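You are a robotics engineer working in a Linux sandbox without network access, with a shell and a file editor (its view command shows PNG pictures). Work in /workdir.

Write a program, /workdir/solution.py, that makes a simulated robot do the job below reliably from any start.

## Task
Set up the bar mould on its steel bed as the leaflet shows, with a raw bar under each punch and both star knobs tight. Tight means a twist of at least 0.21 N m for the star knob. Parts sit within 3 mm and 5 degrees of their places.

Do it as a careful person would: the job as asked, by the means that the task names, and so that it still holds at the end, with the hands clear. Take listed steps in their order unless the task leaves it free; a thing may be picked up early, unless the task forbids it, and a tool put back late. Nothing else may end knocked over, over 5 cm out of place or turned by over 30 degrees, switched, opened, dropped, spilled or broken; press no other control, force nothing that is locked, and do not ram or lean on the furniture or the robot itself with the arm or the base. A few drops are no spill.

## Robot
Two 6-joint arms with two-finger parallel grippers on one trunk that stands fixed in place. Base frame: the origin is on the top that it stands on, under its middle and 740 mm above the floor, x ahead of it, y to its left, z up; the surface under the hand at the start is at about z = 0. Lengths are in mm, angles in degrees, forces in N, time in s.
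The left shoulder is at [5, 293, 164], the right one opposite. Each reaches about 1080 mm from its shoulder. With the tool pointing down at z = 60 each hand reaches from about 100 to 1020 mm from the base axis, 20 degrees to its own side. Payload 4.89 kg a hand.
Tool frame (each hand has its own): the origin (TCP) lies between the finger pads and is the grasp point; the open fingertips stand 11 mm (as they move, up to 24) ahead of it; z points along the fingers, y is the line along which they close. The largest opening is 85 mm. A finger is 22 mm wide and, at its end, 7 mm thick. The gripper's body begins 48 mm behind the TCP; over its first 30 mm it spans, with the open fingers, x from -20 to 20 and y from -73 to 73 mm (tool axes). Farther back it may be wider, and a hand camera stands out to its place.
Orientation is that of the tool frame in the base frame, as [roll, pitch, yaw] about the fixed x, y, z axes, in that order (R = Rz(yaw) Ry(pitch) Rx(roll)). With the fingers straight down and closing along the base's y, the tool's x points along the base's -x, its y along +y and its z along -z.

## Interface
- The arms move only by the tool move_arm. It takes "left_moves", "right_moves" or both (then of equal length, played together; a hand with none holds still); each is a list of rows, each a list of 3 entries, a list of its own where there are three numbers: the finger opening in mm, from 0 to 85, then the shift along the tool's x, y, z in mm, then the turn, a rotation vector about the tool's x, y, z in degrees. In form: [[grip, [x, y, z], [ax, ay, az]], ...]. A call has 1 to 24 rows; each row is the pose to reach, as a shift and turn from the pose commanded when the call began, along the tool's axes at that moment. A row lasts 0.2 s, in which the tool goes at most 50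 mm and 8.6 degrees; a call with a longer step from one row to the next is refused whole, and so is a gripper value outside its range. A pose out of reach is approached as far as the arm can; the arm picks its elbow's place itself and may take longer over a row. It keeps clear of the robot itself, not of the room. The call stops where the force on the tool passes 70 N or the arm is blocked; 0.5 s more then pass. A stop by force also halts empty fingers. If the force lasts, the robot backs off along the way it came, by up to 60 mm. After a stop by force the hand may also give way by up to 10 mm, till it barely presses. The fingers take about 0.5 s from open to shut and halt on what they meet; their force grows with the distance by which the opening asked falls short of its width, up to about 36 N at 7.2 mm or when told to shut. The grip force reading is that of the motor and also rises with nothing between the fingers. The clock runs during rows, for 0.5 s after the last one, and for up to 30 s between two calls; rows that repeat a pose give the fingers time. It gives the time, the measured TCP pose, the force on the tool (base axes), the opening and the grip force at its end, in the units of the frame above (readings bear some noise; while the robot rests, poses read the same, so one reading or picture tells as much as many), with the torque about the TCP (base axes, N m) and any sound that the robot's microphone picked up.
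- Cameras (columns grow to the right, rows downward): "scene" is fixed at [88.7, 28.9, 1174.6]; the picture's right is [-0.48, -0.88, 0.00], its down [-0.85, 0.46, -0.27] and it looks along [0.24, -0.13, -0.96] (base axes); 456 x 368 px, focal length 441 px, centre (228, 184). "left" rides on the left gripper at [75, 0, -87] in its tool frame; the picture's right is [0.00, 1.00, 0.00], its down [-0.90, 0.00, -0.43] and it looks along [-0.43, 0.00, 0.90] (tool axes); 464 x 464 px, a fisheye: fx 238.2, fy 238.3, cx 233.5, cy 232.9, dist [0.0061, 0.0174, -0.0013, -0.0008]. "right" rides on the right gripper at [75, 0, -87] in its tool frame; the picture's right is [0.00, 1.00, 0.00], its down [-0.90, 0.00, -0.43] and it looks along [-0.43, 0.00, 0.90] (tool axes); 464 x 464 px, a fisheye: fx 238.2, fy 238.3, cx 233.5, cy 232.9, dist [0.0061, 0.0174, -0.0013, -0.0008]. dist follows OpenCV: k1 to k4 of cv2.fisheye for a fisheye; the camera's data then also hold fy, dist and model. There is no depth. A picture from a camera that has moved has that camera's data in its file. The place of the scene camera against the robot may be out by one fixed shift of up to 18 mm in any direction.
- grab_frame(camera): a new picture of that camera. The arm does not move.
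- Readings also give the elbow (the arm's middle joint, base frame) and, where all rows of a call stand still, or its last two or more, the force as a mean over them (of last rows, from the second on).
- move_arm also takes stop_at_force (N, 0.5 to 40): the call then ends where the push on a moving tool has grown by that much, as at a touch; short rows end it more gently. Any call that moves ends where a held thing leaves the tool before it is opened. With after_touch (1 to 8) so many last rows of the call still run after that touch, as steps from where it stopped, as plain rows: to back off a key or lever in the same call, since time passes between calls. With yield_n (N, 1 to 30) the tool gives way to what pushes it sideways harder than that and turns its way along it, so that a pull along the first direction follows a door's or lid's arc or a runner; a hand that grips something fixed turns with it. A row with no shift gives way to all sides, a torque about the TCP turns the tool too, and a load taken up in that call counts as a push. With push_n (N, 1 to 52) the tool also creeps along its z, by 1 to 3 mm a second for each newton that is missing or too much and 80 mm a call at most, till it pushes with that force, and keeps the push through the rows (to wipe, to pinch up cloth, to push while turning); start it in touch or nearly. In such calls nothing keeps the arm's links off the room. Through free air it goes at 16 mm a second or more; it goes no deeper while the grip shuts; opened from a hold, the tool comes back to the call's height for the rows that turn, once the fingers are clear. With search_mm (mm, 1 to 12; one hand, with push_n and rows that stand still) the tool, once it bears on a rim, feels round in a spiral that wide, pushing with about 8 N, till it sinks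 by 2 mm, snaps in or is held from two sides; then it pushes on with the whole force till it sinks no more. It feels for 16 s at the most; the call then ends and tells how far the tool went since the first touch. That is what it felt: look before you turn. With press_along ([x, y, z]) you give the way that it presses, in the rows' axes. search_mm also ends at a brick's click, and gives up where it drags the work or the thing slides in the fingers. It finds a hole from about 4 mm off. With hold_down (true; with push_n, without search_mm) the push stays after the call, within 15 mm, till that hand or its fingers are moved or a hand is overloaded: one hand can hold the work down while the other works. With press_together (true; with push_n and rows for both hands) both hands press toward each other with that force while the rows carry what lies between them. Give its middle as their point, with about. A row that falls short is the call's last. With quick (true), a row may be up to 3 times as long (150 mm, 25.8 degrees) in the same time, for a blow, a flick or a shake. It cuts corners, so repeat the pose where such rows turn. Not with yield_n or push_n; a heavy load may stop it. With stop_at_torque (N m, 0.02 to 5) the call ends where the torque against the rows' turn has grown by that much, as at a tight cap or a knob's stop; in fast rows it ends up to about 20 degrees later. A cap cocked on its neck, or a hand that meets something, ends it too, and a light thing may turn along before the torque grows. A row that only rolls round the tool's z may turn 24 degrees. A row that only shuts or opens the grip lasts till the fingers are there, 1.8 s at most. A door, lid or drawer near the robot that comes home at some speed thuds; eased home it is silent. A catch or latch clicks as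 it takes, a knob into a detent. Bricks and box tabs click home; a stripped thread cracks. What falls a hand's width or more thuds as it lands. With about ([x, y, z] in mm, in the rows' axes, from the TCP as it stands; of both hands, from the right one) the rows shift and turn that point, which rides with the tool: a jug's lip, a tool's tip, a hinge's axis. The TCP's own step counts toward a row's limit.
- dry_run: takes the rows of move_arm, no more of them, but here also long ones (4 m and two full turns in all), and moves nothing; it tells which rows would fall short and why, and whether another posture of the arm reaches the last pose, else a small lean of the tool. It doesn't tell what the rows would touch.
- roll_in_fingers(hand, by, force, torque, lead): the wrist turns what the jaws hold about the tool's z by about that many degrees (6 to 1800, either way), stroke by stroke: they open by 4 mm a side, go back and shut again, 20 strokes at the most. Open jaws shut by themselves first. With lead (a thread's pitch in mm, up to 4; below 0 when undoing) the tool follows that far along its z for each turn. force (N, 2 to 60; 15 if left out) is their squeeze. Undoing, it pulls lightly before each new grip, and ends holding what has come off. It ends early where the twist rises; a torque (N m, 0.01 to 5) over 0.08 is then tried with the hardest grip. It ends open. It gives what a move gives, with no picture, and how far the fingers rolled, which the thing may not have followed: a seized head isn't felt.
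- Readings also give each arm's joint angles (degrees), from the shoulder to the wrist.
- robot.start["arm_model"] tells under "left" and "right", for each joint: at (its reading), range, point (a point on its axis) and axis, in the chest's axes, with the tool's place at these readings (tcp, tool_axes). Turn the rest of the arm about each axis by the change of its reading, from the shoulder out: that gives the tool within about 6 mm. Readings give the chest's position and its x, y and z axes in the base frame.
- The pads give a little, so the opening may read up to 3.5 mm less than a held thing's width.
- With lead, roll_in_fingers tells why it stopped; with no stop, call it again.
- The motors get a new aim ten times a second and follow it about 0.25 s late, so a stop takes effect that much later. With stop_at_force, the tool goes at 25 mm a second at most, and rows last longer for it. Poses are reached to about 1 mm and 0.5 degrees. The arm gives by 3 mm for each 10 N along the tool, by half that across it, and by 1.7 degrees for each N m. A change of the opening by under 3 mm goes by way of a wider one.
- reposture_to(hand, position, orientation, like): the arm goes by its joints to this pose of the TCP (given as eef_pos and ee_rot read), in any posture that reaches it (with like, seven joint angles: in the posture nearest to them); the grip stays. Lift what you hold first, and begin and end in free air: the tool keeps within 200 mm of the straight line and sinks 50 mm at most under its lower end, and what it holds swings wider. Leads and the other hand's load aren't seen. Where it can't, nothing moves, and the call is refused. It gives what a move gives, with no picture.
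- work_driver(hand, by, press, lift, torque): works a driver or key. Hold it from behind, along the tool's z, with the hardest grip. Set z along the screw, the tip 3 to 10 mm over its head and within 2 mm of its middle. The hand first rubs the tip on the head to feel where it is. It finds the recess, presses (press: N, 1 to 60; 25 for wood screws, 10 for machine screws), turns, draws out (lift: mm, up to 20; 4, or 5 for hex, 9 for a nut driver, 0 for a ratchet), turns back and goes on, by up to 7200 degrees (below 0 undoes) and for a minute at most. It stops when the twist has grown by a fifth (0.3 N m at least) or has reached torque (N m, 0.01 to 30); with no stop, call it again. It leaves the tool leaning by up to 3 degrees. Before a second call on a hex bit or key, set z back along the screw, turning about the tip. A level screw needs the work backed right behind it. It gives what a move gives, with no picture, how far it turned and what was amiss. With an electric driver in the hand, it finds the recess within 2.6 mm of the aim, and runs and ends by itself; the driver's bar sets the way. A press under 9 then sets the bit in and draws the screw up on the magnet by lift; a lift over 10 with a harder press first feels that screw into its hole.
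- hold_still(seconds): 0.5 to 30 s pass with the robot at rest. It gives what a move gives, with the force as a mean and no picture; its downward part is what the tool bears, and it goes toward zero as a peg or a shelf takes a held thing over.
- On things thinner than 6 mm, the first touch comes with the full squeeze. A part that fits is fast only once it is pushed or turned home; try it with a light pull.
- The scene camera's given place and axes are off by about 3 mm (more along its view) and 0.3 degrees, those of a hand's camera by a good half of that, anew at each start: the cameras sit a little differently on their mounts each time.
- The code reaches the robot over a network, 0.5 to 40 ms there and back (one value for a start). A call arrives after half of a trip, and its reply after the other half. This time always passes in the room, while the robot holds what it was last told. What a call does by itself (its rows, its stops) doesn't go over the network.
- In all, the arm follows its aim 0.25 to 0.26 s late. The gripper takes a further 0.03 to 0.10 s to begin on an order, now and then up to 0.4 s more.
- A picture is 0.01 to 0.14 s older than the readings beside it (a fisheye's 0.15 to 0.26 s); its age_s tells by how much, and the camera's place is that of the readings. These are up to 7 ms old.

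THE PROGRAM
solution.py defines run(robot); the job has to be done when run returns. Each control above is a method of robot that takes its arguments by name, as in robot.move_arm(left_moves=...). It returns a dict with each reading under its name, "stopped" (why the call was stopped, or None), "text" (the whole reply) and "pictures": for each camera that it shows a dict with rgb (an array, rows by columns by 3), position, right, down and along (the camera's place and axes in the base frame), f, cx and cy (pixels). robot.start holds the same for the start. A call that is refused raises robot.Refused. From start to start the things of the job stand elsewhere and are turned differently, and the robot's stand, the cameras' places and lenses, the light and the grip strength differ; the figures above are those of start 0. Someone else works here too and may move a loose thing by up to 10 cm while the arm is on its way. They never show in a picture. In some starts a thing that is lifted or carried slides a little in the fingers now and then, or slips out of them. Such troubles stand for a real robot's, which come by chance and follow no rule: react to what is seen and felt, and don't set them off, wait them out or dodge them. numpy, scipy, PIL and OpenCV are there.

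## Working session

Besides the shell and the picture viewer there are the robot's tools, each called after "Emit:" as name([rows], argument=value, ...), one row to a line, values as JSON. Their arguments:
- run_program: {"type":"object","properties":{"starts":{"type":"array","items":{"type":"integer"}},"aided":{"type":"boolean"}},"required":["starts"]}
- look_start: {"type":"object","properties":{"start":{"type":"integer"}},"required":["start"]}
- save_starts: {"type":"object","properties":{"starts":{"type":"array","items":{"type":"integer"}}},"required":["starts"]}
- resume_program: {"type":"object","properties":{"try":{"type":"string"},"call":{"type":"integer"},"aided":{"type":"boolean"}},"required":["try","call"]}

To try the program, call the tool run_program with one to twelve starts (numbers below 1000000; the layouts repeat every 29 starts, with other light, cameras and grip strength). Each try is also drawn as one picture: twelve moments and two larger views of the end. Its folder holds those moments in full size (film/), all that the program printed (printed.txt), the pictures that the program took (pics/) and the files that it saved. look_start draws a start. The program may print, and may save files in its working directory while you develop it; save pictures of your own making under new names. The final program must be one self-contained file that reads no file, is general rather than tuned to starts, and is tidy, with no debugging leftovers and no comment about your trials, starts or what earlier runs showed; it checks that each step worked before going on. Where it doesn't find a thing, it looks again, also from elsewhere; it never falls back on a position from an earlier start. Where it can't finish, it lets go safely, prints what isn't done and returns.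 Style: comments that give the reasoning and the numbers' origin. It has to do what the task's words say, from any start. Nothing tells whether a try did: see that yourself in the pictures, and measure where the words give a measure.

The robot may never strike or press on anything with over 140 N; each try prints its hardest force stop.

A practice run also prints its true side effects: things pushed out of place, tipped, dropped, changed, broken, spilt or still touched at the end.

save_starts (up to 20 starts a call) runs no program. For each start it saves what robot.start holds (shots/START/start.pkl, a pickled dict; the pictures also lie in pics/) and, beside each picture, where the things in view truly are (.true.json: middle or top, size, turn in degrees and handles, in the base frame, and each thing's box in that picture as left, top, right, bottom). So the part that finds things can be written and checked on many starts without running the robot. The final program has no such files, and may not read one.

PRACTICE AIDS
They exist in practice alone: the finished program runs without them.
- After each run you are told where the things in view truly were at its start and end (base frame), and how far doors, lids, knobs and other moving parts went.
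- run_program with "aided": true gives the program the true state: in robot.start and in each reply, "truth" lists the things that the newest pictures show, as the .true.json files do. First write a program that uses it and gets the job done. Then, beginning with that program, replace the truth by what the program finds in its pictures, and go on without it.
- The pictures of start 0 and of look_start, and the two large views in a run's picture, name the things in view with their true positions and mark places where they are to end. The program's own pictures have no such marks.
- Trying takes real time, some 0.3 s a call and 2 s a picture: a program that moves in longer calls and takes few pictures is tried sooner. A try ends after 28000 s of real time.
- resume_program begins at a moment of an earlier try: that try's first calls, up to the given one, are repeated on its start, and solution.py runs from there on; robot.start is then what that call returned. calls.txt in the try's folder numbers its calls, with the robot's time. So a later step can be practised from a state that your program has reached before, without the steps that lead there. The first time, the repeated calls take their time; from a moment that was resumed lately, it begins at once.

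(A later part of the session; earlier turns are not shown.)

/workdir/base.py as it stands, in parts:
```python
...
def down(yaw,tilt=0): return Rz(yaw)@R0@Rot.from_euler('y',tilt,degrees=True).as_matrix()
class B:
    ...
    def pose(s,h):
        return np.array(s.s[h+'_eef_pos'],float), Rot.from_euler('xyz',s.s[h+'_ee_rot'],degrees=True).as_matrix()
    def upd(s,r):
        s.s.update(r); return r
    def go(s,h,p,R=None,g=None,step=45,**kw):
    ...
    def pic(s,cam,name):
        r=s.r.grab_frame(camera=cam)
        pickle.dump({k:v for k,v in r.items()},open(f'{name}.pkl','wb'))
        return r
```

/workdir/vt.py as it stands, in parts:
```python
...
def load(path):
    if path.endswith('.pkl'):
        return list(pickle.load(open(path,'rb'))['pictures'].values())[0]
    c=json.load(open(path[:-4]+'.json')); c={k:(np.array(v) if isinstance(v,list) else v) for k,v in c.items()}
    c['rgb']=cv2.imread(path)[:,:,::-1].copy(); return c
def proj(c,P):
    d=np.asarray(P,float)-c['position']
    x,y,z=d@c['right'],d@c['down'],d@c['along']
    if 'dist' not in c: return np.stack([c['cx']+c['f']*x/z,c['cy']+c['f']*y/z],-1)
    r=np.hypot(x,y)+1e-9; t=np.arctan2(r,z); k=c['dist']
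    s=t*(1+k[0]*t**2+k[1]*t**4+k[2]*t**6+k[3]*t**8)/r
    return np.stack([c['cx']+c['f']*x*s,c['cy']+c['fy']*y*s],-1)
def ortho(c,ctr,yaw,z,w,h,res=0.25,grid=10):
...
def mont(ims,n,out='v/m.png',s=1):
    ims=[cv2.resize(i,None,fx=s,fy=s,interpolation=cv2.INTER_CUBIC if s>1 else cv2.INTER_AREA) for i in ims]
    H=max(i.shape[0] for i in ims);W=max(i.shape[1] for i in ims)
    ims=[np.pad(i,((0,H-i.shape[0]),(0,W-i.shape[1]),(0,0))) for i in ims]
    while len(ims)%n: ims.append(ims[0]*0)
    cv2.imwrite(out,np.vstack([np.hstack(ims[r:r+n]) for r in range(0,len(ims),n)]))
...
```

```bash
cd /workdir; cat > ex.py <<'E'
def run(robot):
    b=B(robot)
    out=[]
    bed=[t for t in robot.start['truth'] if 'bed' in t['name']][0]
    bc=np.array(bed['centre'][:2]); by=(bed['yaw']+45)%90-45
    def shot(h,p,R,tag):
        r=b.go(h,p,R)
        if r['stopped'] or np.linalg.norm(np.array(r[h+'_eef_pos'])-p)>4: print(tag,r['stopped'],p,r[h+'_eef_pos'])
        b.upd(robot.hold_still(seconds=0.5))
        r=robot.grab_frame(camera=h)
        out.append(dict(h=h,tag=tag,pic=r['pictures'][h],truth=r['truth'],pos=b.s[h+'_eef_pos'],rot=b.s[h+'_ee_rot'],joints={k:b.s[k+'_joint angles'] for k in('left','right')},width=b.s[h+'_width']))
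    for h,s in(('left',1),('right',-1)):
        p,R=b.pose(h); b.go(h,[p[0],p[1],max(p[2],310)]); b.go(h,[330,370*s,300],down(0))
    for h,s in(('left',1),('right',-1)):
        shot(h,[330,370*s,300],down(0),'s0')
        shot(h,[580,330*s,310],down(0),'s1')
        shot(h,[480,80*s,310],down(0),'s2')
        shot(h,[250,130*s,280],down(0,15),'s3')
        b.go(h,[*bc,200],down(0))
        for k,(y,z) in enumerate(((90,150),(0,125),(-90,150),(-180,125))):
            R=down(by+y*s)
            shot(h,np.array([*bc,z])-R[:,0]*(25 if k==3 else 45),R,f'c{k}')
        b.go(h,[*bc,200],down(-90*s))
        b.go(h,[330,370*s,300],down(0))
    pickle.dump(out,open('survey.pkl','wb'))
E
cat base.py ex.py > solution.py
```

```text
(no output)
```

Emit:
run_program(starts=[2,24], aided=true)

```text
start 2: the program ran to its end; ended at 73 s after 58 calls; force stops 0; side effects: none; picture: runs/007_start2/film.png
truly, at the start (base frame, mm): steel mould bed middle [391.0, 28.0, 41.0], turned -90.0 degrees; slotted end block middle [42.0, 277.0, 15.0], turned 1.0 degrees; slotted end block middle [172.0, 244.0, 15.0], turned -171.0 degrees; brass divider middle [287.0, 318.0, 23.0], turned -100.0 degrees; brass divider middle [325.0, 311.0, 23.0], turned -100.0 degrees; brass divider middle [362.0, 304.0, 23.0], turned -100.0 degrees; thick side wall middle [400.0, 298.0, 23.0], turned -100.0 degrees; thick side wall middle [522.0, 350.0, 15.0], turned 89.0 degrees; wooden punch middle [351.0, -250.0, 16.0], turned -95.0 degrees; wooden punch middle [401.0, -268.0, 16.0], turned -88.0 degrees; raw paste bar middle [252.0, -287.0, 6.0], turned -87.0 degrees; wooden punch middle [452.0, -266.0, 16.0], turned -92.0 degrees; raw paste bar middle [307.0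, -218.0, 6.0], turned -90.0 degrees; wooden punch middle [600.0, -328.0, 16.0], turned -11.0 degrees; red clamp bar middle [149.0, 40.0, 7.0], turned -92.0 degrees; star knob middle [48.0, -270.0, 11.0], turned 81.0 degrees
truly, at the end (base frame, mm): steel mould bed middle [391.0, 28.0, 41.0], turned -90.0 degrees; slotted end block middle [42.0, 277.0, 15.0], turned 1.0 degrees; slotted end block middle [172.0, 244.0, 15.0], turned -171.0 degrees; brass divider middle [287.0, 318.0, 23.0], turned -100.0 degrees; brass divider middle [325.0, 311.0, 23.0], turned -100.0 degrees; brass divider middle [362.0, 304.0, 23.0], turned -100.0 degrees; thick side wall middle [400.0, 298.0, 23.0], turned -100.0 degrees; thick side wall middle [522.0, 350.0, 15.0], turned 89.0 degrees; raw paste bar middle [140.0, -100.0, 6.0], turned -82.0 degrees; wooden punch middle [351.0, -250.0, 16.0], turned -95.0 degrees; raw paste bar middle [199.0, -232.0, 6.0], turned -96.0 degrees; wooden punch middle [401.0, -268.0, 16.0], turned -88.0 degrees; raw paste bar middle [252.0, -287.0, 6.0], turned -87.0 degrees; wooden punch middle [452.0, -266.0, 16.0], turned -92.0 degrees; raw paste bar middle [307.0, -218.0, 6.0], turned -90.0 degrees; wooden punch middle [600.0, -328.0, 16.0], turned -11.0 degrees

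start 24: the program ran to its end; ended at 72 s after 58 calls; force stops 0; side effects: none; picture: runs/007_start24/film.png
truly, at the start (base frame, mm): steel mould bed middle [396.0, 3.0, 41.0], turned -89.0 degrees; slotted end block middle [230.0, 201.0, 15.0], turned -158.0 degrees; slotted end block middle [114.0, 281.0, 15.0], turned 112.0 degrees; brass divider middle [349.0, 260.0, 23.0], turned -90.0 degrees; brass divider middle [387.0, 260.0, 23.0], turned -90.0 degrees; brass divider middle [425.0, 260.0, 23.0], turned -90.0 degrees; thick side wall middle [595.0, 327.0, 15.0], turned 110.0 degrees; thick side wall middle [533.0, 33.0, 15.0], turned -87.0 degrees; raw paste bar middle [132.0, -23.0, 6.0], turned 124.0 degrees; wooden punch middle [398.0, -293.0, 16.0], turned -93.0 degrees; raw paste bar middle [228.0, -188.0, 6.0], turned -61.0 degrees; wooden punch middle [447.0, -228.0, 16.0], turned -91.0 degrees; raw paste bar middle [309.0, -286.0, 6.0], turned -93.0 degrees; wooden punch middle [488.0, -266.0, 16.0], turned -91.0 degrees; raw paste bar middle [346.0, -255.0, 6.0], turned -90.0 degrees; wooden punch middle [527.0, -243.0, 16.0], turned -88.0 degrees
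truly, at the end (base frame, mm): steel mould bed middle [396.0, 3.0, 41.0], turned -89.0 degrees; slotted end block middle [230.0, 201.0, 15.0], turned -158.0 degrees; slotted end block middle [114.0, 281.0, 15.0], turned 112.0 degrees; brass divider middle [349.0, 260.0, 23.0], turned -90.0 degrees; brass divider middle [387.0, 260.0, 23.0], turned -90.0 degrees; brass divider middle [425.0, 260.0, 23.0], turned -90.0 degrees; thick side wall middle [595.0, 327.0, 15.0], turned 110.0 degrees; thick side wall middle [533.0, 33.0, 15.0], turned -87.0 degrees; raw paste bar middle [132.0, -23.0, 6.0], turned 124.0 degrees; wooden punch middle [398.0, -293.0, 16.0], turned -93.0 degrees; raw paste bar middle [228.0, -188.0, 6.0], turned -61.0 degrees; wooden punch middle [447.0, -228.0, 16.0], turned -91.0 degrees; raw paste bar middle [309.0, -286.0, 6.0], turned -93.0 degrees; wooden punch middle [488.0, -266.0, 16.0], turned -91.0 degrees; raw paste bar middle [346.0, -255.0, 6.0], turned -90.0 degrees; wooden punch middle [527.0, -243.0, 16.0], turned -88.0 degrees
```

```bash
cd /workdir; ls runs; python3 -c "
from vt import *
S=pickle.load(open(glob.glob('runs/*_start2/survey.pkl')[0],'rb'))
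mont([s['pic']['rgb'][::-1,::-1,::-1] for s in S],4)
"
```

```text
002_start1
004_start0
005_start0
006_start0
007_start2
007_start24
```

View /workdir/v/m.png

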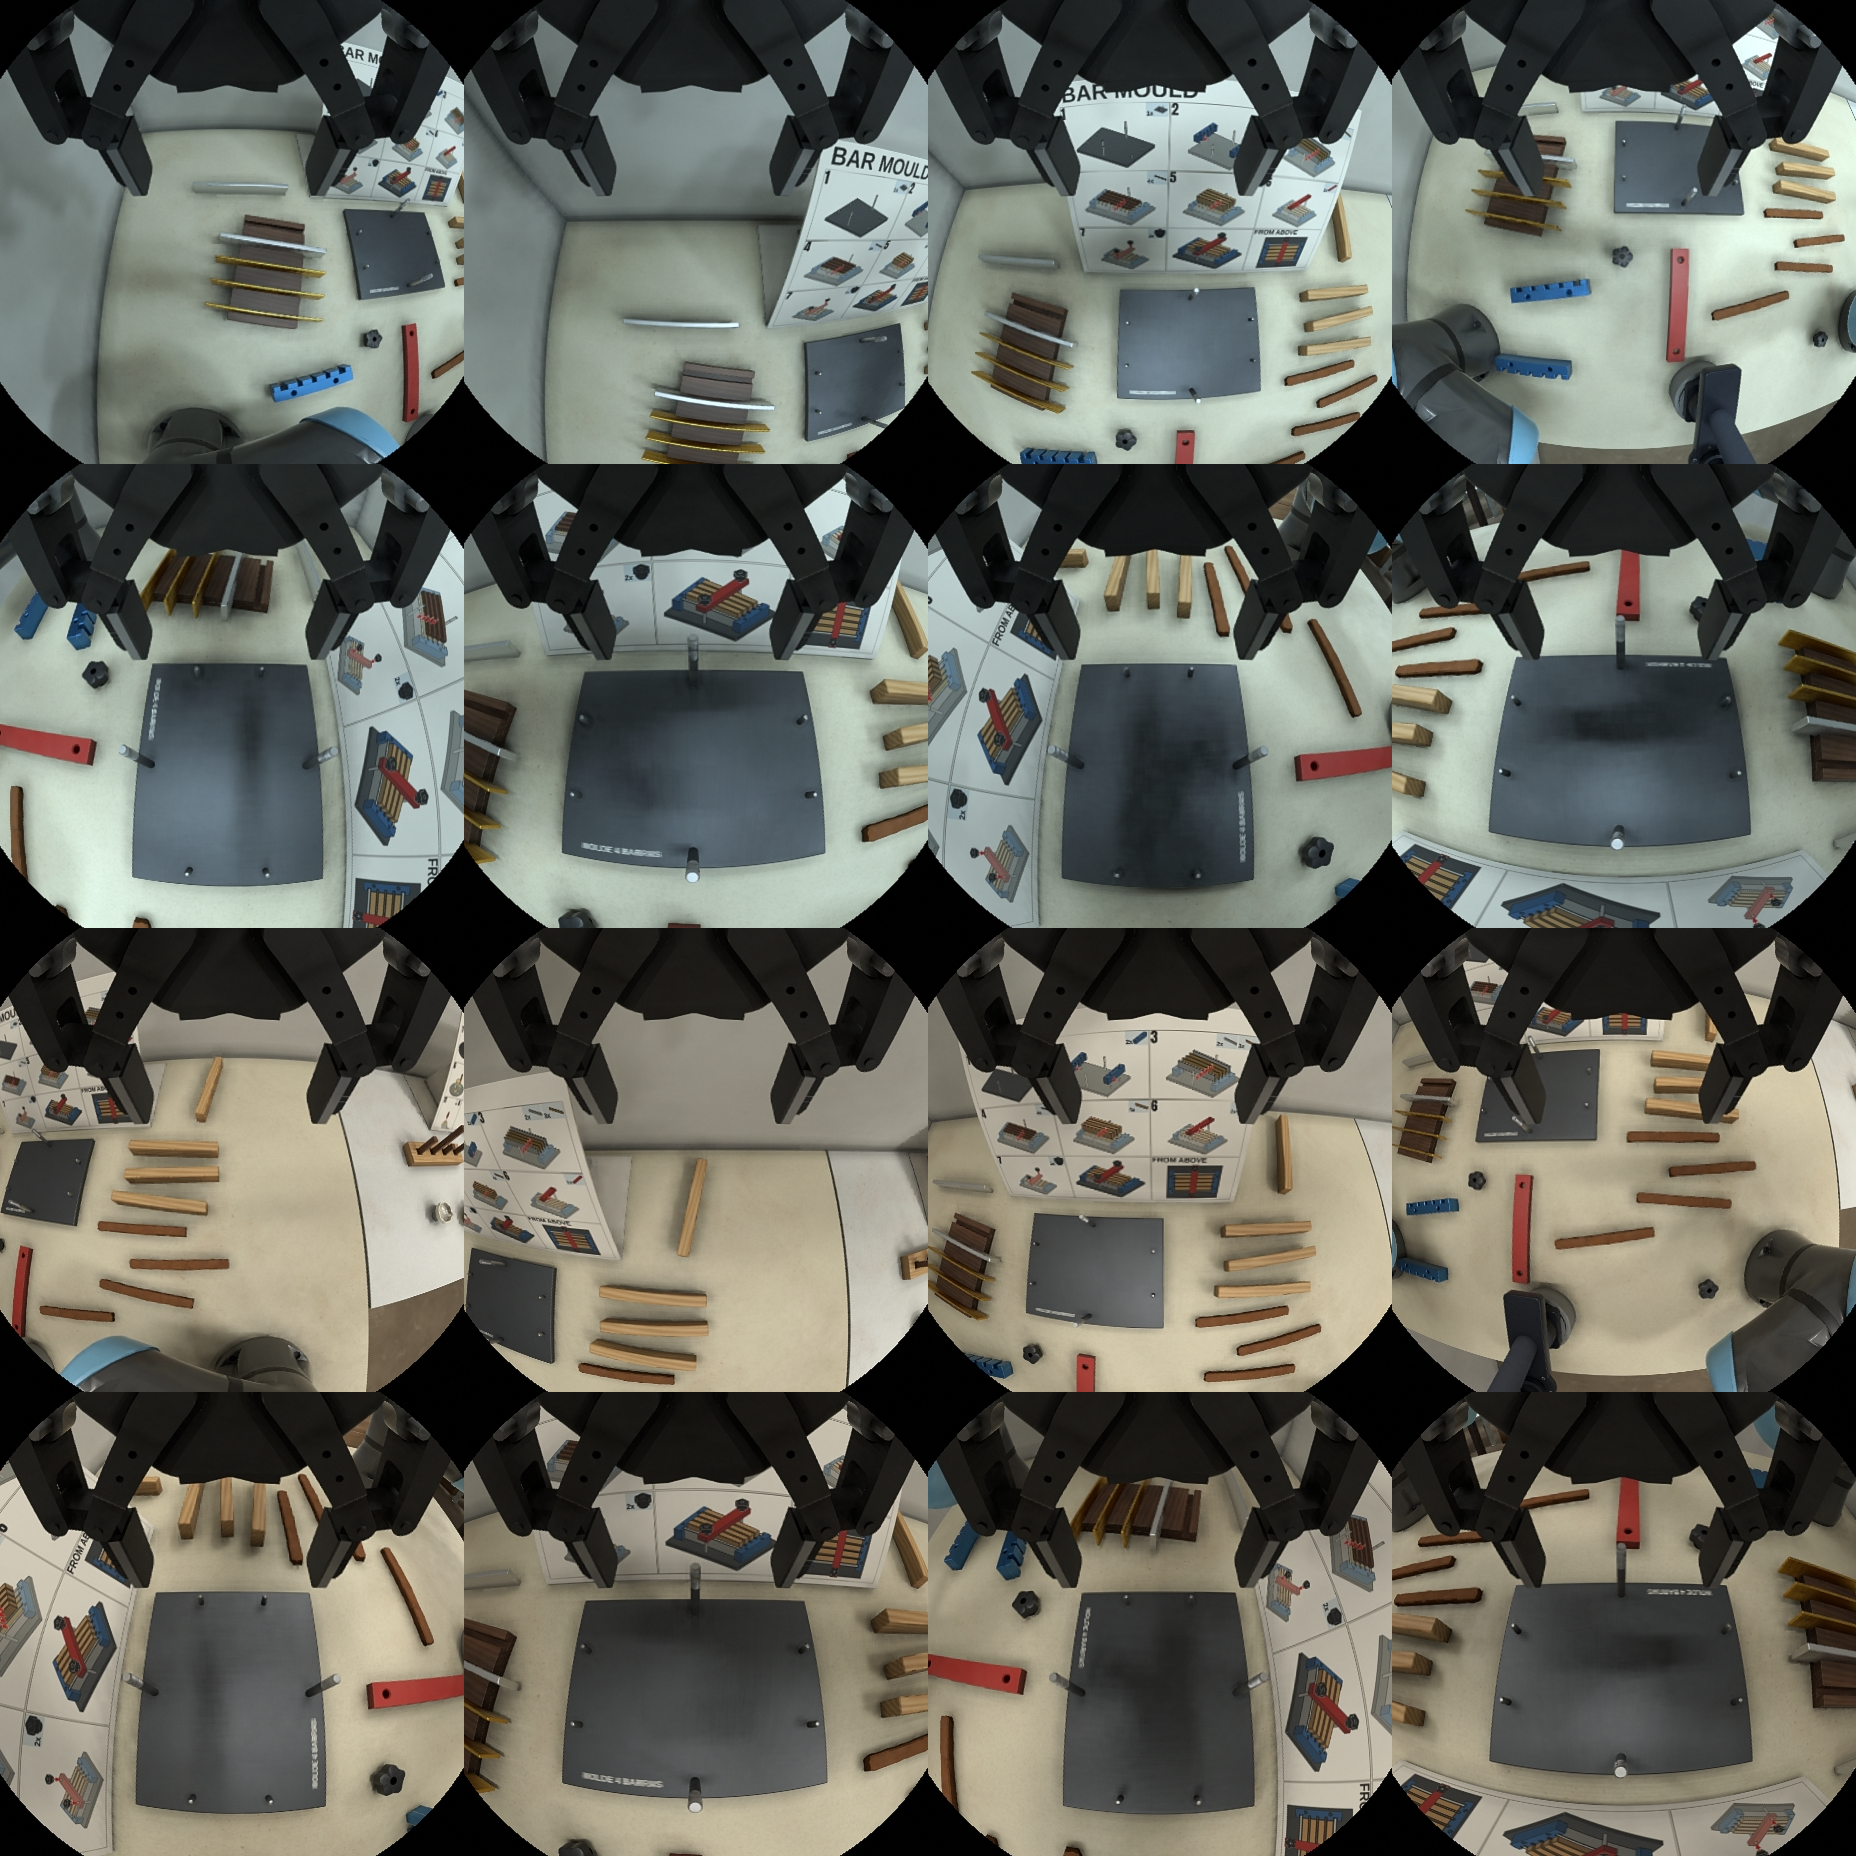

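```bash
cd /workdir; cat > cal0.py <<'E'
import numpy as np, cv2, pickle, glob, sys
from scipy.spatial.transform import Rotation as Rot
from scipy.optimize import least_squares
np.set_printoptions(precision=2,suppress=True,linewidth=200)
from vt import proj
def Rz(a):
    a=np.radians(a); return np.array([[np.cos(a),-np.sin(a),0],[np.sin(a),np.cos(a),0],[0,0,1]])
def cam(c,e,fs=0):
    R=np.stack([c['right'],c['down'],c['along']],1); u,_,v=np.linalg.svd(R); R=u@v
    d=dict(c); d['position']=c['position']+R@e[:3]; R=R@Rot.from_rotvec(e[3:6],degrees=True).as_matrix()
    d['right'],d['down'],d['along']=R.T; d['f']=c['f']*(1+fs/100); d['fy']=c['fy']*(1+fs/100); return d
def model(campos):
    P=[];T=[]
    for n,hl,hw in(((1,0),115,90),((-1,0),115,90),((0,1),90,115),((0,-1),90,115)):
        n=np.array([*n,0.]);t=np.cross([0,0,1],n)
        if campos@n>hl: continue
        for s in np.arange(-hw+4,hw-3,4): P.append(n*hl+t*s+[0,0,12]);T.append(t)
    return np.array(P),np.array(T)
def meas(c,P,T,rng):
    q=proj(c,P);t=proj(c,P+T*.5)-q;t/=np.linalg.norm(t,axis=1)[:,None];n=np.stack([-t[:,1],t[:,0]],1)
    s=np.arange(-rng,rng+.01,.25)
    im=c['rgb'].astype(np.float32)
    pr=0
    for k in(-1.5,-.5,.5,1.5):
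        uv=(q[:,None]+s[None,:,None]*n[:,None]+k*t[:,None]).astype(np.float32)
        pr=pr+cv2.remap(im,uv[...,0],uv[...,1],cv2.INTER_CUBIC)/4
    g=np.linalg.norm(pr[:,6:]-pr[:,:-6],axis=2);s=s[3:-3]
    i=np.clip(g.argmax(1),1,len(s)-2);r=np.arange(len(q));a,b,cc=g[r,i-1],g[r,i],g[r,i+1]
    o=s[i]+.25*np.clip(.5*(a-cc)/(a-2*b+cc-1e-9),-1,1)
    return q+n*o[:,None],n,b
for f in sorted(glob.glob('runs/*/survey.pkl')):
    S=pickle.load(open(f,'rb'))
    bed=[t for t in S[5]['truth'] if 'bed' in t['name']][0]; print(f,bed['centre'],bed['yaw'])
    for h in('left','right'):
      V=[s for s in S if s['h']==h and s['tag'][0]=='c']
      for s in V:
            c=s['pic'];R=Rot.from_euler('xyz',s['rot'],degrees=True).as_matrix(); print('   ',R.T@(c['position']-s['pos']),R.T@c['along']*57.3,R.T@c['right']*57.3)
      for mode in(0,1,2):
        if mode==2: V=V+[s for s in S if s['h']==h and s['tag']=='s2']
        x=np.r_[bed['centre'][:2],bed['yaw'],np.zeros(8)]
        for rng in(7,4,3):
            M=[]
            for s in V:
                c=cam(s['pic'],x[3:9],x[10]);R=Rz(x[2]);o=np.r_[x[:2],0]
                P,T=model(R.T@(c['position']-o)); M.append((s['pic'],P)+meas(c,P@R.T+o,T@R.T,rng))
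            def res(x,split=False):
                r=[((proj(cam(c,x[3:9],x[10]),P@Rz(x[2]).T+np.r_[x[:2],0])-q)*n).sum(1)+x[9] for c,P,q,n,g in M]
                if split: return r
                return np.concatenate(r+[x[3:6]/1.5*.3,x[6:9]/.2*.3,[x[9]*(100 if mode<1 else 1)],[x[10]*(100 if mode<2 else .1)]])
            x=least_squares(res,x,loss='cauchy',f_scale=.3).x
        B=np.array([[0,1,0],[-.903,0,-.43],[-.43,0,.903]]).T
        print(h,mode,x[:3],'tool',B@x[3:6],B@x[6:9],x[9:],[round(float(np.median(abs(r))),2) for r in res(x,True)])
E
python3 cal0.py
```

```text
runs/007_start2/survey.pkl [391.0, 28.0, 41.0] -90.0
    [ 75.06   0.26 -87.05] [-24.72   0.13  51.69] [-0.01 57.3  -0.15]
    [ 74.96  -0.01 -87.21] [-24.57   0.02  51.76] [-0.05 57.3  -0.05]
    [ 75.1   -0.41 -87.3 ] [-24.62  -0.08  51.74] [-0.04 57.3   0.07]
    [ 74.7    0.13 -87.3 ] [-24.75   0.    51.68] [ 0.01 57.3   0.01]
left 0 [390.42  28.11 -91.01] tool [ 1.2  -0.27  0.41] [-0.07 -0.01  0.74] [-0.35 -0.  ] [0.17, 0.1, 0.13, 0.15]
left 1 [390.42  28.11 -91.  ] tool [ 1.19 -0.27  0.43] [-0.07 -0.01  0.73] [-0.36 -0.  ] [0.17, 0.1, 0.13, 0.15]
left 2 [390.42  28.05 -90.21] tool [ 1.77 -0.5  -0.46] [-0.01 -0.09 -0.04] [-0.12  0.17] [0.15, 0.09, 0.19, 0.18, 0.14]
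    [ 74.71   0.02 -86.68] [-24.62  -0.14  51.74] [-0.03 57.3   0.15]
    [ 75.25  -0.68 -86.73] [-24.55   0.04  51.77] [-0.04 57.3  -0.07]
    [ 75.5    0.22 -86.6 ] [-24.73   0.04  51.69] [-0.05 57.3  -0.06]
    [ 75.     0.48 -86.7 ] [-24.72   0.02  51.69] [-0.   57.3  -0.02]
right 0 [390.49  27.67 -91.56] tool [ 1.44  0.89 -0.74] [-0.11 -0.17  1.36] [-0. -0.] [0.12, 0.1, 0.11, 0.16]
right 1 [390.51  27.67 -91.57] tool [ 1.18  0.88 -0.09] [-0.12 -0.13  1.37] [-0.3  0. ] [0.12, 0.1, 0.12, 0.14]
right 2 [390.5   27.59 -90.48] tool [ 1.33  0.36 -0.93] [-0.09 -0.14  0.28] [0.05 0.01] [0.13, 0.1, 0.11, 0.14, 0.12]
runs/007_start24/survey.pkl [396.0, 3.0, 41.0] -89.0
    [ 75.    -0.03 -87.14] [-24.76   0.    51.67] [ 0.02 57.3   0.01]
    [ 74.76   0.15 -87.37] [-24.64   0.07  51.73] [-0.   57.3  -0.07]
    [ 74.96   0.04 -87.43] [-24.58   0.01  51.76] [ 0.   57.3  -0.02]
    [ 74.96  -0.24 -87.19] [-24.61  -0.07  51.75] [-0.06 57.3   0.05]
left 0 [395.83   3.55 -89.16] tool [2.12 1.62 0.54] [ 0.12  0.09 -0.57] [-0. -0.] [0.12, 0.1, 0.11, 0.11]
left 1 [395.85   3.56 -89.17] tool [1.87 1.61 1.17] [ 0.12  0.12 -0.55] [-0.29 -0.  ] [0.11, 0.09, 0.11, 0.1]
left 2 [395.84   3.57 -89.29] tool [2.06 1.65 0.65] [ 0.11  0.09 -0.43] [-0.04 -0.  ] [0.12, 0.1, 0.11, 0.11, 0.16]
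    [ 75.49  -0.37 -86.67] [-24.57   0.02  51.76] [ 0.02 57.3  -0.  ]
    [ 75.15   0.71 -86.77] [-24.64   0.02  51.73] [-0.04 57.3  -0.03]
    [ 74.65   0.51 -86.63] [-24.67  -0.03  51.72] [-0.04 57.3   0.01]
    [ 74.46  -0.36 -86.57] [-24.6   -0.07  51.75] [-0.05 57.3   0.06]
right 0 [395.43   3.9  -89.53] tool [0.05 0.21 0.44] [ 0.21 -0.22  0.28] [-0.  0.] [0.13, 0.12, 0.14, 0.14]
right 1 [395.46   3.89 -89.54] tool [-0.1   0.2   0.68] [ 0.21 -0.12  0.29] [-0.51  0.38] [0.13, 0.1, 0.13, 0.11]
right 2 [395.44   3.86 -89.32] tool [-0.25 -0.65  0.7 ] [ 0.05 -0.17  0.07] [-0.07 -0.07] [0.12, 0.12, 0.12, 0.15, 0.13]
```

```bash
cd /workdir; python3 - <<'E'
src=open('cal0.py').read().split("for f in sorted")[0]
exec(src)
B=np.array([[0,1,0],[-.9029,0,-.4299],[-.4299,0,.9029]]).T
for f in sorted(glob.glob('runs/*/survey.pkl')):
    S=pickle.load(open(f,'rb'))
    bed=[t for t in S[5]['truth'] if 'bed' in t['name']][0]; print(f,bed['centre'],bed['yaw'])
    for h in('left','right'):
      V=[s for s in S if s['h']==h and s['tag'] in('c0','c1','c2','c3','s2','s1','s0')]
      for s in V:
            c=s['pic'];R=Rot.from_euler('xyz',s['rot'],degrees=True).as_matrix()
            Rc=np.stack([c['right'],c['down'],c['along']],1)@B.T
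            print('    ',s['tag'],c['position']-Rc@[75,0,-87.3]-s['pos'],Rot.from_matrix(Rc@R.T).as_rotvec(degrees=True))
      for mode in(0,1):
        if mode:
          for s in V:
            c=s['pic'];R=Rot.from_euler('xyz',s['rot'],degrees=True).as_matrix()
            c['position']=s['pos']+R@[75,0,-87.3]; c['right'],c['down'],c['along']=(R@B).T
        x=np.r_[bed['centre'][:2],bed['yaw'],np.zeros(8)]
        for rng in(7,4,3):
            M=[]
            for s in V:
                c=cam(s['pic'],x[3:9],x[10]);R=Rz(x[2]);o=np.r_[x[:2],0]
                P,T=model(R.T@(c['position']-o)); M.append((s['pic'],P)+meas(c,P@R.T+o,T@R.T,rng))
            def res(x,split=False):
                r=[((proj(cam(c,x[3:9],x[10]),P@Rz(x[2]).T+np.r_[x[:2],0])-q)*n).sum(1)+x[9] for c,P,q,n,g in M]
                if split: return r
                return np.concatenate(r+[x[3:6]/1.5*.3,x[6:9]/.2*.3,[x[9]*100],[x[10]*100]])
            x=least_squares(res,x,loss='soft_l1',f_scale=.3).x
        print(h,mode,x[:3],'tool',B@x[3:6],B@x[6:9],x[9:],[round(float(np.median(abs(r))),2) for r in res(x,True)])
E
```

```text
runs/007_start2/survey.pkl [391.0, 28.0, 41.0] -90.0
     s0 [-0.32  0.02 -0.11] [ 0.04  0.08 -0.02]
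     s1 [-0.22  0.   -0.31] [ 0.03  0.08 -0.03]
     s2 [-0.23  0.02 -0.01] [ 0.03  0.09 -0.02]
     c0 [-0.47  0.08 -0.13] [ 0.09  0.15 -0.01]
     c1 [-0.07  0.   -0.18] [ 0.05  0.07 -0.05]
     c2 [-0.57  0.13 -0.02] [ 0.02  0.07 -0.04]
     c3 [-0.51 -0.14  0.17] [0.   0.13 0.01]
left 0 [390.41  28.04 -90.18] tool [ 1.71 -0.35 -0.34] [ 0.02 -0.12 -0.08] [-0. -0.] [0.07, 0.15, 0.17, 0.15, 0.11, 0.19, 0.19]
left 1 [391.1   27.92 -90.19] tool [ 1.17 -0.37 -0.34] [-0.01 -0.05 -0.04] [-0. -0.] [0.07, 0.13, 0.16, 0.14, 0.09, 0.14, 0.1]
     s0 [-0.32 -0.88 -0.61] [ 0.04  0.08 -0.02]
     s1 [-0.3  -0.28 -0.68] [ 0.06  0.06 -0.06]
     s2 [-0.5  -0.57 -0.69] [ 0.06  0.07 -0.04]
     c0 [-0.22 -0.27 -0.63] [ 0.01  0.15 -0.02]
     c1 [-0.38 -0.64 -0.69] [ 0.07  0.09 -0.04]
     c2 [-0.27 -0.33 -0.56] [ 0.11  0.06 -0.05]
     c3 [-0.15 -0.51 -0.47] [-0.02  0.1  -0.  ]
right 0 [390.51  27.55 -90.3 ] tool [ 1.63  0.32 -0.72] [-0.07 -0.21  0.1 ] [0. 0.] [0.1, 0.32, 0.12, 0.13, 0.09, 0.13, 0.14]
right 1 [391.06  27.84 -90.24] tool [ 1.72  0.14 -0.1 ] [-0.1  -0.23  0.07] [-0.  0.] [0.09, 0.19, 0.17, 0.12, 0.08, 0.1, 0.17]
runs/007_start24/survey.pkl [396.0, 3.0, 41.0] -89.0
     s0 [-0.21  0.02 -0.03] [ 0.03 -0.06 -0.02]
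     s1 [0.11 0.3  0.1 ] [ 0.03 -0.07 -0.02]
     s2 [ 0.01  0.3  -0.01] [ 0.03 -0.07 -0.04]
     c0 [0.01 0.22 0.02] [ 0.14 -0.01  0.02]
     c1 [0.25 0.27 0.09] [ 0.07 -0.01 -0.  ]
     c2 [0.06 0.05 0.05] [ 0.06 -0.01  0.  ]
     c3 [-0.01  0.39 -0.15] [ 0.05 -0.03 -0.06]
left 0 [395.83   3.58 -89.4 ] tool [2.02 1.97 0.51] [ 0.16  0.1  -0.33] [-0. -0.] [0.13, 0.25, 0.15, 0.13, 0.1, 0.12, 0.12]
left 1 [395.71   3.1  -89.44] tool [2.07 1.9  0.56] [ 0.14  0.05 -0.28] [-0. -0.] [0.09, 0.19, 0.15, 0.12, 0.09, 0.14, 0.18]
     s0 [-0.39  0.37 -0.61] [ 0.09 -0.07 -0.05]
     s1 [-0.37  0.55 -0.59] [ 0.09 -0.08 -0.06]
     s2 [-0.28  0.66 -0.6 ] [ 0.09 -0.08 -0.07]
     c0 [-0.34  0.59 -0.72] [ 0.07 -0.01  0.02]
     c1 [-0.14  0.71 -0.52] [ 0.03 -0.01 -0.04]
     c2 [-0.45  0.41 -0.61] [ 0.04 -0.01 -0.04]
     c3 [-0.5   0.51 -0.78] [ 0.06 -0.03 -0.05]
right 0 [395.44   3.87 -89.41] tool [-0.44 -0.45  0.34] [ 0.08 -0.1   0.17] [-0. -0.] [0.13, 0.18, 0.14, 0.11, 0.14, 0.13, 0.16]
right 1 [395.75   3.15 -89.5 ] tool [-0.44 -0.68  1.  ] [-0.   -0.12  0.3 ] [-0.  0.] [0.09, 0.21, 0.14, 0.15, 0.1, 0.12, 0.19]
```

```bash
cd /workdir; cat > col.py <<'E'
from vt import *
from lay import things
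import collections
data=[]
for f in sorted(glob.glob('runs/*/survey.pkl')):
    for s in pickle.load(open(f,'rb')): data.append((s['pic'],s['truth']))
for k in range(16):
    d=pickle.load(open(f'runs/005_start0/b{k}.pkl','rb')); data.append((list(d['pictures'].values())[0],d['truth']))
for i in range(29):
    d=pickle.load(open(f'shots/{i}/start.pkl','rb'))
    for h in('left','right'): data.append((d['pictures'][h],json.load(open(f'shots/{i}/pics/000_{h}.true.json'))['things']))
st=collections.defaultdict(list)
def samp(c,P):
    q=proj(c,P); ok=(np.hypot(q[:,0]-233,q[:,1]-233)<225)&((q[:,1]<262)|((abs(q[:,0]-233)<70)&(q[:,1]<360)))
    q=q[ok].round().astype(int); return np.log(c['rgb'][q[:,1],q[:,0]].astype(float)+4)
tb=[]
for c,T in data:
    X,Y=np.meshgrid(np.arange(0,480,10),np.arange(-520,520,10)); L=samp(c,np.stack([X.ravel(),Y.ravel(),0*X.ravel()],1))
    if len(L)<200: continue
    L=L[L[:,1]>np.median(L[:,1])]; t=np.median(L,0); tb.append(t)
    st['table'].append(L[::20]-t)
    for o in T:
        a=np.radians(o['yaw']);u=np.array([np.cos(a),np.sin(a),0]);v=np.array([-u[1],u[0],0]);s=o['size']
        top=12 if 'bed' in o['name'] else o['foot_top_z'][1]
        r=np.random.uniform(-.3,.3,(25,2)); C=np.r_[o['centre'][:2],top]
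        st[o['name']].append(samp(c,C+r[:,:1]*s[0]*u+r[:,1:]*s[1]*v)-t)
        if s[1]>s[0]: u,v,s=v,u,[s[1],s[0],s[2]]
        d=(c['position']-C)@v
        if abs(d)>100 and 'bed' not in o['name']: st[o['name']+' side'].append(samp(c,C+r[:,:1]*s[0]*u+np.sign(d)*s[1]/2*v-[0,0,7])-t)
print(np.exp(np.percentile(tb,[0,50,100],axis=0)).round()); tb=np.array(tb); print(np.percentile(tb[:,0]-tb[:,1],[0,50,100]),np.percentile(tb[:,2]-tb[:,1],[0,50,100]))
np.set_printoptions(precision=2,suppress=True,linewidth=200)
for k in sorted(st):
    L=np.concatenate(st[k]); pc=[3,15,50,85,97]
    print(f'{k:24s}{len(L):6d} a',np.percentile(L[:,0]-L[:,1],pc),'b',np.percentile(L[:,2]-L[:,1],pc),'g',np.percentile(L[:,1],pc))
E
python3 col.py
```

```text
[[131. 124. 111.]
 [182. 175. 153.]
 [247. 235. 206.]]
[-0.07496304  0.0537764   0.15963015] [-0.24583496 -0.13815034 -0.06669137]
brass divider             3011 a [0.05 0.12 0.18 0.25 0.38] b [-1.51 -0.73 -0.47 -0.34 -0.17] g [-1.37 -0.98 -0.61 -0.23  0.12]
brass divider side        1055 a [0.12 0.26 0.37 0.54 0.65] b [-2.01 -1.57 -1.   -0.61 -0.42] g [-2.02 -1.79 -1.32 -0.82 -0.23]
raw paste bar             2479 a [0.27 0.34 0.37 0.39 0.4 ] b [-0.36 -0.34 -0.3  -0.26 -0.21] g [-1.09 -0.96 -0.87 -0.72 -0.63]
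raw paste bar side        1502 a [-0.01  0.01  0.18  0.46  0.59] b [-0.98 -0.57 -0.17 -0.    0.02] g [-2.22 -1.76 -1.12 -0.42 -0.22]Traceback (most recent call last):
  File "/workdir/col.py", line 34, in <module>
    print(f'{k:24s}{len(L):6d} a',np.percentile(L[:,0]-L[:,1],pc),'b',np.percentile(L[:,2]-L[:,1],pc),'g',np.percentile(L[:,1],pc))
                                  ~~~~~~~~~~~~~^^^^^^^^^^^^^^^^^^
    return _quantile_unchecked(
        a, q, axis, out, overwrite_input, method, keepdims, weights)
    return _ureduce(a,
                    func=_quantile_ureduce_func,
    ...<5 lines>...
                    overwrite_input=overwrite_input,
                    method=method)
    r = func(a, **kwargs)
    result = _quantile(arr,
                       quantiles=q,
    ...<2 lines>...
                       out=out,
                       weights=wgt)
    slices_having_nans = np.isnan(arr[-1, ...])
                                  ~~~^^^^^^^^^
IndexError: index -1 is out of bounds for axis 0 with size 0
```

```bash
cd /workdir; sed -i 's/pc=\[3,15,50,85,97\]/pc=[3,15,50,85,97]\n    if not len(L): continue/' col.py; python3 col.py | tail -12
```

```text
brass divider             2996 a [0.05 0.12 0.18 0.26 0.38] b [-1.49 -0.74 -0.47 -0.34 -0.16] g [-1.4  -0.99 -0.62 -0.24  0.1 ]
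brass divider side        1049 a [0.12 0.26 0.37 0.55 0.66] b [-2.   -1.57 -1.01 -0.62 -0.41] g [-2.02 -1.82 -1.33 -0.83 -0.18]
raw paste bar             2483 a [0.28 0.34 0.37 0.39 0.4 ] b [-0.36 -0.33 -0.3  -0.27 -0.22] g [-1.09 -0.96 -0.87 -0.72 -0.63]
raw paste bar side        1515 a [-0.01  0.01  0.2   0.45  0.57] b [-0.92 -0.57 -0.19 -0.    0.02] g [-2.25 -1.73 -1.14 -0.42 -0.21]
slotted end block          666 a [-1.28 -0.71 -0.65 -0.57 -0.26] b [0.32 0.46 0.5  0.54 0.77] g [-1.72 -1.21 -0.88 -0.46 -0.11]
slotted end block side     508 a [-0.7  -0.58 -0.4  -0.3  -0.2 ] b [0.24 0.3  0.34 0.4  0.47] g [-1.41 -1.05 -0.81 -0.67 -0.61]
steel mould bed           1881 a [-0.11 -0.1  -0.08 -0.07 -0.05] b [0.12 0.14 0.16 0.18 0.19] g [-1.25 -1.1  -0.64 -0.41 -0.24]
table                     3383 a [-0.05 -0.02 -0.    0.01  0.06] b [-0.1  -0.01  0.    0.01  0.1 ] g [-0.27 -0.12  0.    0.1   0.22]
thick side wall           2178 a [-0.07 -0.06 -0.04 -0.02 -0.  ] b [0.03 0.07 0.11 0.13 0.16] g [-0.67 -0.45 -0.14  0.17  0.4 ]
thick side wall side       865 a [-0.05 -0.03 -0.02  0.01  0.09] b [-0.03 -0.    0.02  0.08  0.12] g [-1.2  -0.8  -0.45 -0.2   0.03]
wooden punch              5119 a [0.11 0.14 0.16 0.17 0.19] b [-0.26 -0.23 -0.2  -0.17 -0.14] g [-0.43 -0.34 -0.23 -0.05  0.07]
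wooden punch side         1828 a [0.14 0.18 0.22 0.25 0.29] b [-0.42 -0.36 -0.3  -0.24 -0.18] g [-1.19 -1.   -0.69 -0.4  -0.15]
```

```bash
cd /workdir; cat > ex.py <<'E'
import time
def run(robot):
    b=B(robot)
    for h,s in(('left',1),('right',-1)):
        p,R=b.pose(h); b.go(h,[p[0],p[1],max(p[2],310)]); b.go(h,[330,370*s,300],down(0))
    b.go('left',[300,100,160],down(-45))
    pc,Rc=b.pose('left')
    def ok(x,y,yaw,tilt,z=30,hz=110):
        R=down(yaw,tilt)
        rows=[[40,(Rc.T@(np.array(p,float)-pc)).tolist(),Rot.from_matrix(Rc.T@Q).as_rotvec(degrees=True).tolist()] for p,Q in((pc,down(yaw)),([x,y,hz],R),([x,y,z],R))]
        t=robot.dry_run(left_moves=rows)['text']
        return '.' if 'every row' in t else ('J' if 'joint' in t else 'B' if 'body' in t else '?')
    t0=time.time()
    out=[]
    yaws=(90,45,0,-45,-90,-135,-180,-220)
    for tilt in(0,25,-25):
        out.append(f'tilt {tilt} yaws {yaws}; y='+str((160,200,240,280,320,360)))
        for x in(280,240,200,160,120,80,40):
            out.append(f'{x:4d} '+' '.join(''.join(ok(x,y,w,tilt) for w in yaws) for y in(160,200,240,280,320,360)))
    out.append('mast y=-160..160')
    for x in(180,150,120,90,60,30):
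        out.append(f'{x:4d} '+' '.join(''.join(ok(x,y,w,0) for w in yaws) for y in range(-160,161,40)))
    open('reach.txt','w').write('\n'.join(out)); print(time.time()-t0)
    b.go('left',[350,130,200],down(-90)); b.go('right',[350,-90,200],down(-90)); 
    b.go('left',[350,20,230],down(-90,-60))
    for g in(85,30,10):
        b.go('right',[350,-90,200],g=g); b.upd(robot.hold_still(seconds=1)); print(b.s['right_width'],b.s['right_eef_pos'],b.s['right_ee_rot'],b.s['right_grip_force']); b.pic('left',f'g{g}'); b.pic('right',f'h{g}')
E
cat base.py ex.py > solution.py
```

```text
(no output)
```

Emit:
run_program(starts=[0])

```text
start 0: the program ran to its end; ended at 34 s after 1460 calls; force stops 0; side effects: none; picture: runs/008_start0/film.png
truly, at the start (base frame, mm): steel mould bed middle [419.0, -41.0, 41.0], turned -88.0 degrees; slotted end block middle [113.0, 47.0, 15.0], turned 30.0 degrees; slotted end block middle [225.0, 243.0, 15.0], turned -15.0 degrees; brass divider middle [384.0, 241.0, 23.0], turned -94.0 degrees; brass divider middle [422.0, 238.0, 23.0], turned -94.0 degrees; brass divider middle [460.0, 236.0, 23.0], turned -94.0 degrees; thick side wall middle [498.0, 233.0, 23.0], turned -94.0 degrees; thick side wall middle [536.0, 231.0, 23.0], turned -94.0 degrees; raw paste bar middle [142.0, -272.0, 6.0], turned -31.0 degrees; wooden punch middle [402.0, -298.0, 16.0], turned -89.0 degrees; raw paste bar middle [253.0, -312.0, 6.0], turned 88.0 degrees; wooden punch middle [436.0, -284.0, 16.0], turned -90.0 degrees; raw paste bar middle [310.0, -279.0, 6.0], turned 87.0 degrees; wooden punch middle [505.0, -259.0, 16.0], turned -97.0 degrees; raw paste bar middle [357.0, -258.0, 6.0], turned 91.0 degrees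; wooden punch middle [674.0, -352.0, 16.0], turned 42.0 degrees
truly, at the end (base frame, mm): steel mould bed middle [419.0, -41.0, 41.0], turned -88.0 degrees; slotted end block middle [113.0, 47.0, 15.0], turned 30.0 degrees; slotted end block middle [225.0, 243.0, 15.0], turned -15.0 degrees; brass divider middle [384.0, 241.0, 23.0], turned -94.0 degrees; brass divider middle [422.0, 238.0, 23.0], turned -94.0 degrees; brass divider middle [460.0, 236.0, 23.0], turned -94.0 degrees; thick side wall middle [498.0, 233.0, 23.0], turned -94.0 degrees; thick side wall middle [536.0, 231.0, 23.0], turned -94.0 degrees; raw paste bar middle [142.0, -272.0, 6.0], turned -31.0 degrees; wooden punch middle [402.0, -298.0, 16.0], turned -89.0 degrees; raw paste bar middle [253.0, -312.0, 6.0], turned 88.0 degrees; wooden punch middle [436.0, -284.0, 16.0], turned -90.0 degrees; raw paste bar middle [310.0, -279.0, 6.0], turned 87.0 degrees; wooden punch middle [505.0, -259.0, 16.0], turned -97.0 degrees; raw paste bar middle [357.0, -258.0, 6.0], turned 91.0 degrees; wooden punch middle [674.0, -352.0, 16.0], turned 42.0 degrees
161.13808679580688
85.2 [350.1, -90.6, 199.8] [179.8, 0.1, 90.3] 0.1
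30.1 [350.4, -90.1, 199.9] [179.8, 0.1, 90.2] 0.1
9.5 [349.7, -89.3, 199.7] [179.8, 0.1, 90.2] 0.0
```

```bash
cd /workdir; D=$(ls -d runs/* | tail -1); cat $D/reach.txt; python3 -c "
from vt import *
ims=[]
for g in(85,30,10):
    c=load('$D/g%d.pkl'%g)
    # plane y=-90 seen as tool y / tool z
    M=np.array([[1,0,0],[0,0,1],[0,-1,0.]])
    c['position']=M@(c['position']-[350,-90,200])
    for k in('right','down','along'): c[k]=M@c[k]
    ims.append(ortho(c,(0,50),0,-8,180,180,0.3))
for g in(85,30,10): ims.append(load('$D/h%d.pkl'%g)['rgb'][:,:,::-1])
mont(ims,3)
"
```

```text
tilt 0 yaws (90, 45, 0, -45, -90, -135, -180, -220); y=(160, 200, 240, 280, 320, 360)
 280 .......J .......J .......J ......JJ BBBBBBJJ BBBBBBJJ
 240 .......J .......J .......J BBBBBBJJ BBBBBBJJ BBBBBBJJ
 200 .......J .......J BBBBBBBJ BBBBBBJJ BBBBBBJJ BBBBBBJJ
 160 .......J BBBBBBBJ BBBBBBBJ BBBBBBBJ BBBBBBJJ BBBBBBJJ
 120 .......J BBBBBBBJ BBBBBBBJ BBBBBBBJ BBBBBBBJ BBBBBBBJ
  80 .......J BBBBBBBJ BBBBBBBJ BBBBBBBJ BBBBBBBJ BBBBBBBJ
  40 .......J BBBBBBBJ BBBBBBBJ BBBBBBBJ BBBBBBBJ BBBBBBBJ
tilt 25 yaws (90, 45, 0, -45, -90, -135, -180, -220); y=(160, 200, 240, 280, 320, 360)
 280 .......J B.....BJ B.....BJ B....BBJ B....BJJ B....BJJ
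 240 B......J B.....BJ B.....BJ B....BBJ BB...BBJ BB..BBJJ
 200 B.....BJ B.....BJ BB...BBJ BB...BBJ BBB.BBBJ BBB.BBJJ
 160 B.....BJ BB....BJ BB...BBJ BBB..BBJ BBBBBBBJ BBBBBBJJ
 120 BB....BJ BB....BJ BBB..BBJ BBBB.BBJ BBBBBBBJ BBBBBBBJ
  80 BB.....J BB....BJ BBBB..BJ BBBBBBBJ BBBBBBBJ BBBBBBBJ
  40 BB.....J BBB...BJ BBBB..BJ BBBBBBBJ BBBBBBBJ BBBBBBBJ
tilt -25 yaws (90, 45, 0, -45, -90, -135, -180, -220); y=(160, 200, 240, 280, 320, 360)
 280 ...B...J ..BBB..J ..BBB..J .BBBB.JJ .BBBB.JJ .BBBB.JJ
 240 ...BB..J ..BBB..J ..BBB..J .BBBB.JJ .BBBB.JJ BBBBB.JJ
 200 ..BBB..J ..BBB..J .BBBBB.J .BBBBBJJ BBBBBBJJ BBBBBBJJ
 160 ..BBB..J ..BBBB.J .BBBBB.J .BBBBBJJ BBBBBBJJ BBBBBBJJ
 120 ..BBBB.J ..BBBB.J .BBBBBBJ .BBBBBBJ BBBBBBJJ BBBBBBJJ
  80 ...BBB.J ..BBBB.J ..BBBBBJ BBBBBBBJ BBBBBBBJ BBBBBBJJ
  40 ...BBB.J ..BBBBBJ ..BBBBBJ BBBBBBBJ BBBBBBBJ BBBBBBBJ
mast y=-160..160
 180 ??.?...J .......J .......J .......J .......J .......J .......J .......J .......J
 150 ???????J ??.....J .......J .......J .......J .......J .......J .......J .......J
 120 ???????J ??.....J .......J .......J .......J .......J .......J .......J .......J
  90 ???????J ?......J .......J BB..BB.J B.B.B..J B..BB..J .......J .......J .......J
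  60 ???????J ?......J .B.B.B.J BBBBBBBJ BBBBBBBJ BBBBB.BJ .B.B...J .......J .......J
  30 ???????J ?BBBBBBJ BBBBBBBJ BBBBBBBJ BBBBBBBJ BBBBBBBJ .BBB..BJ .......J .......J
```

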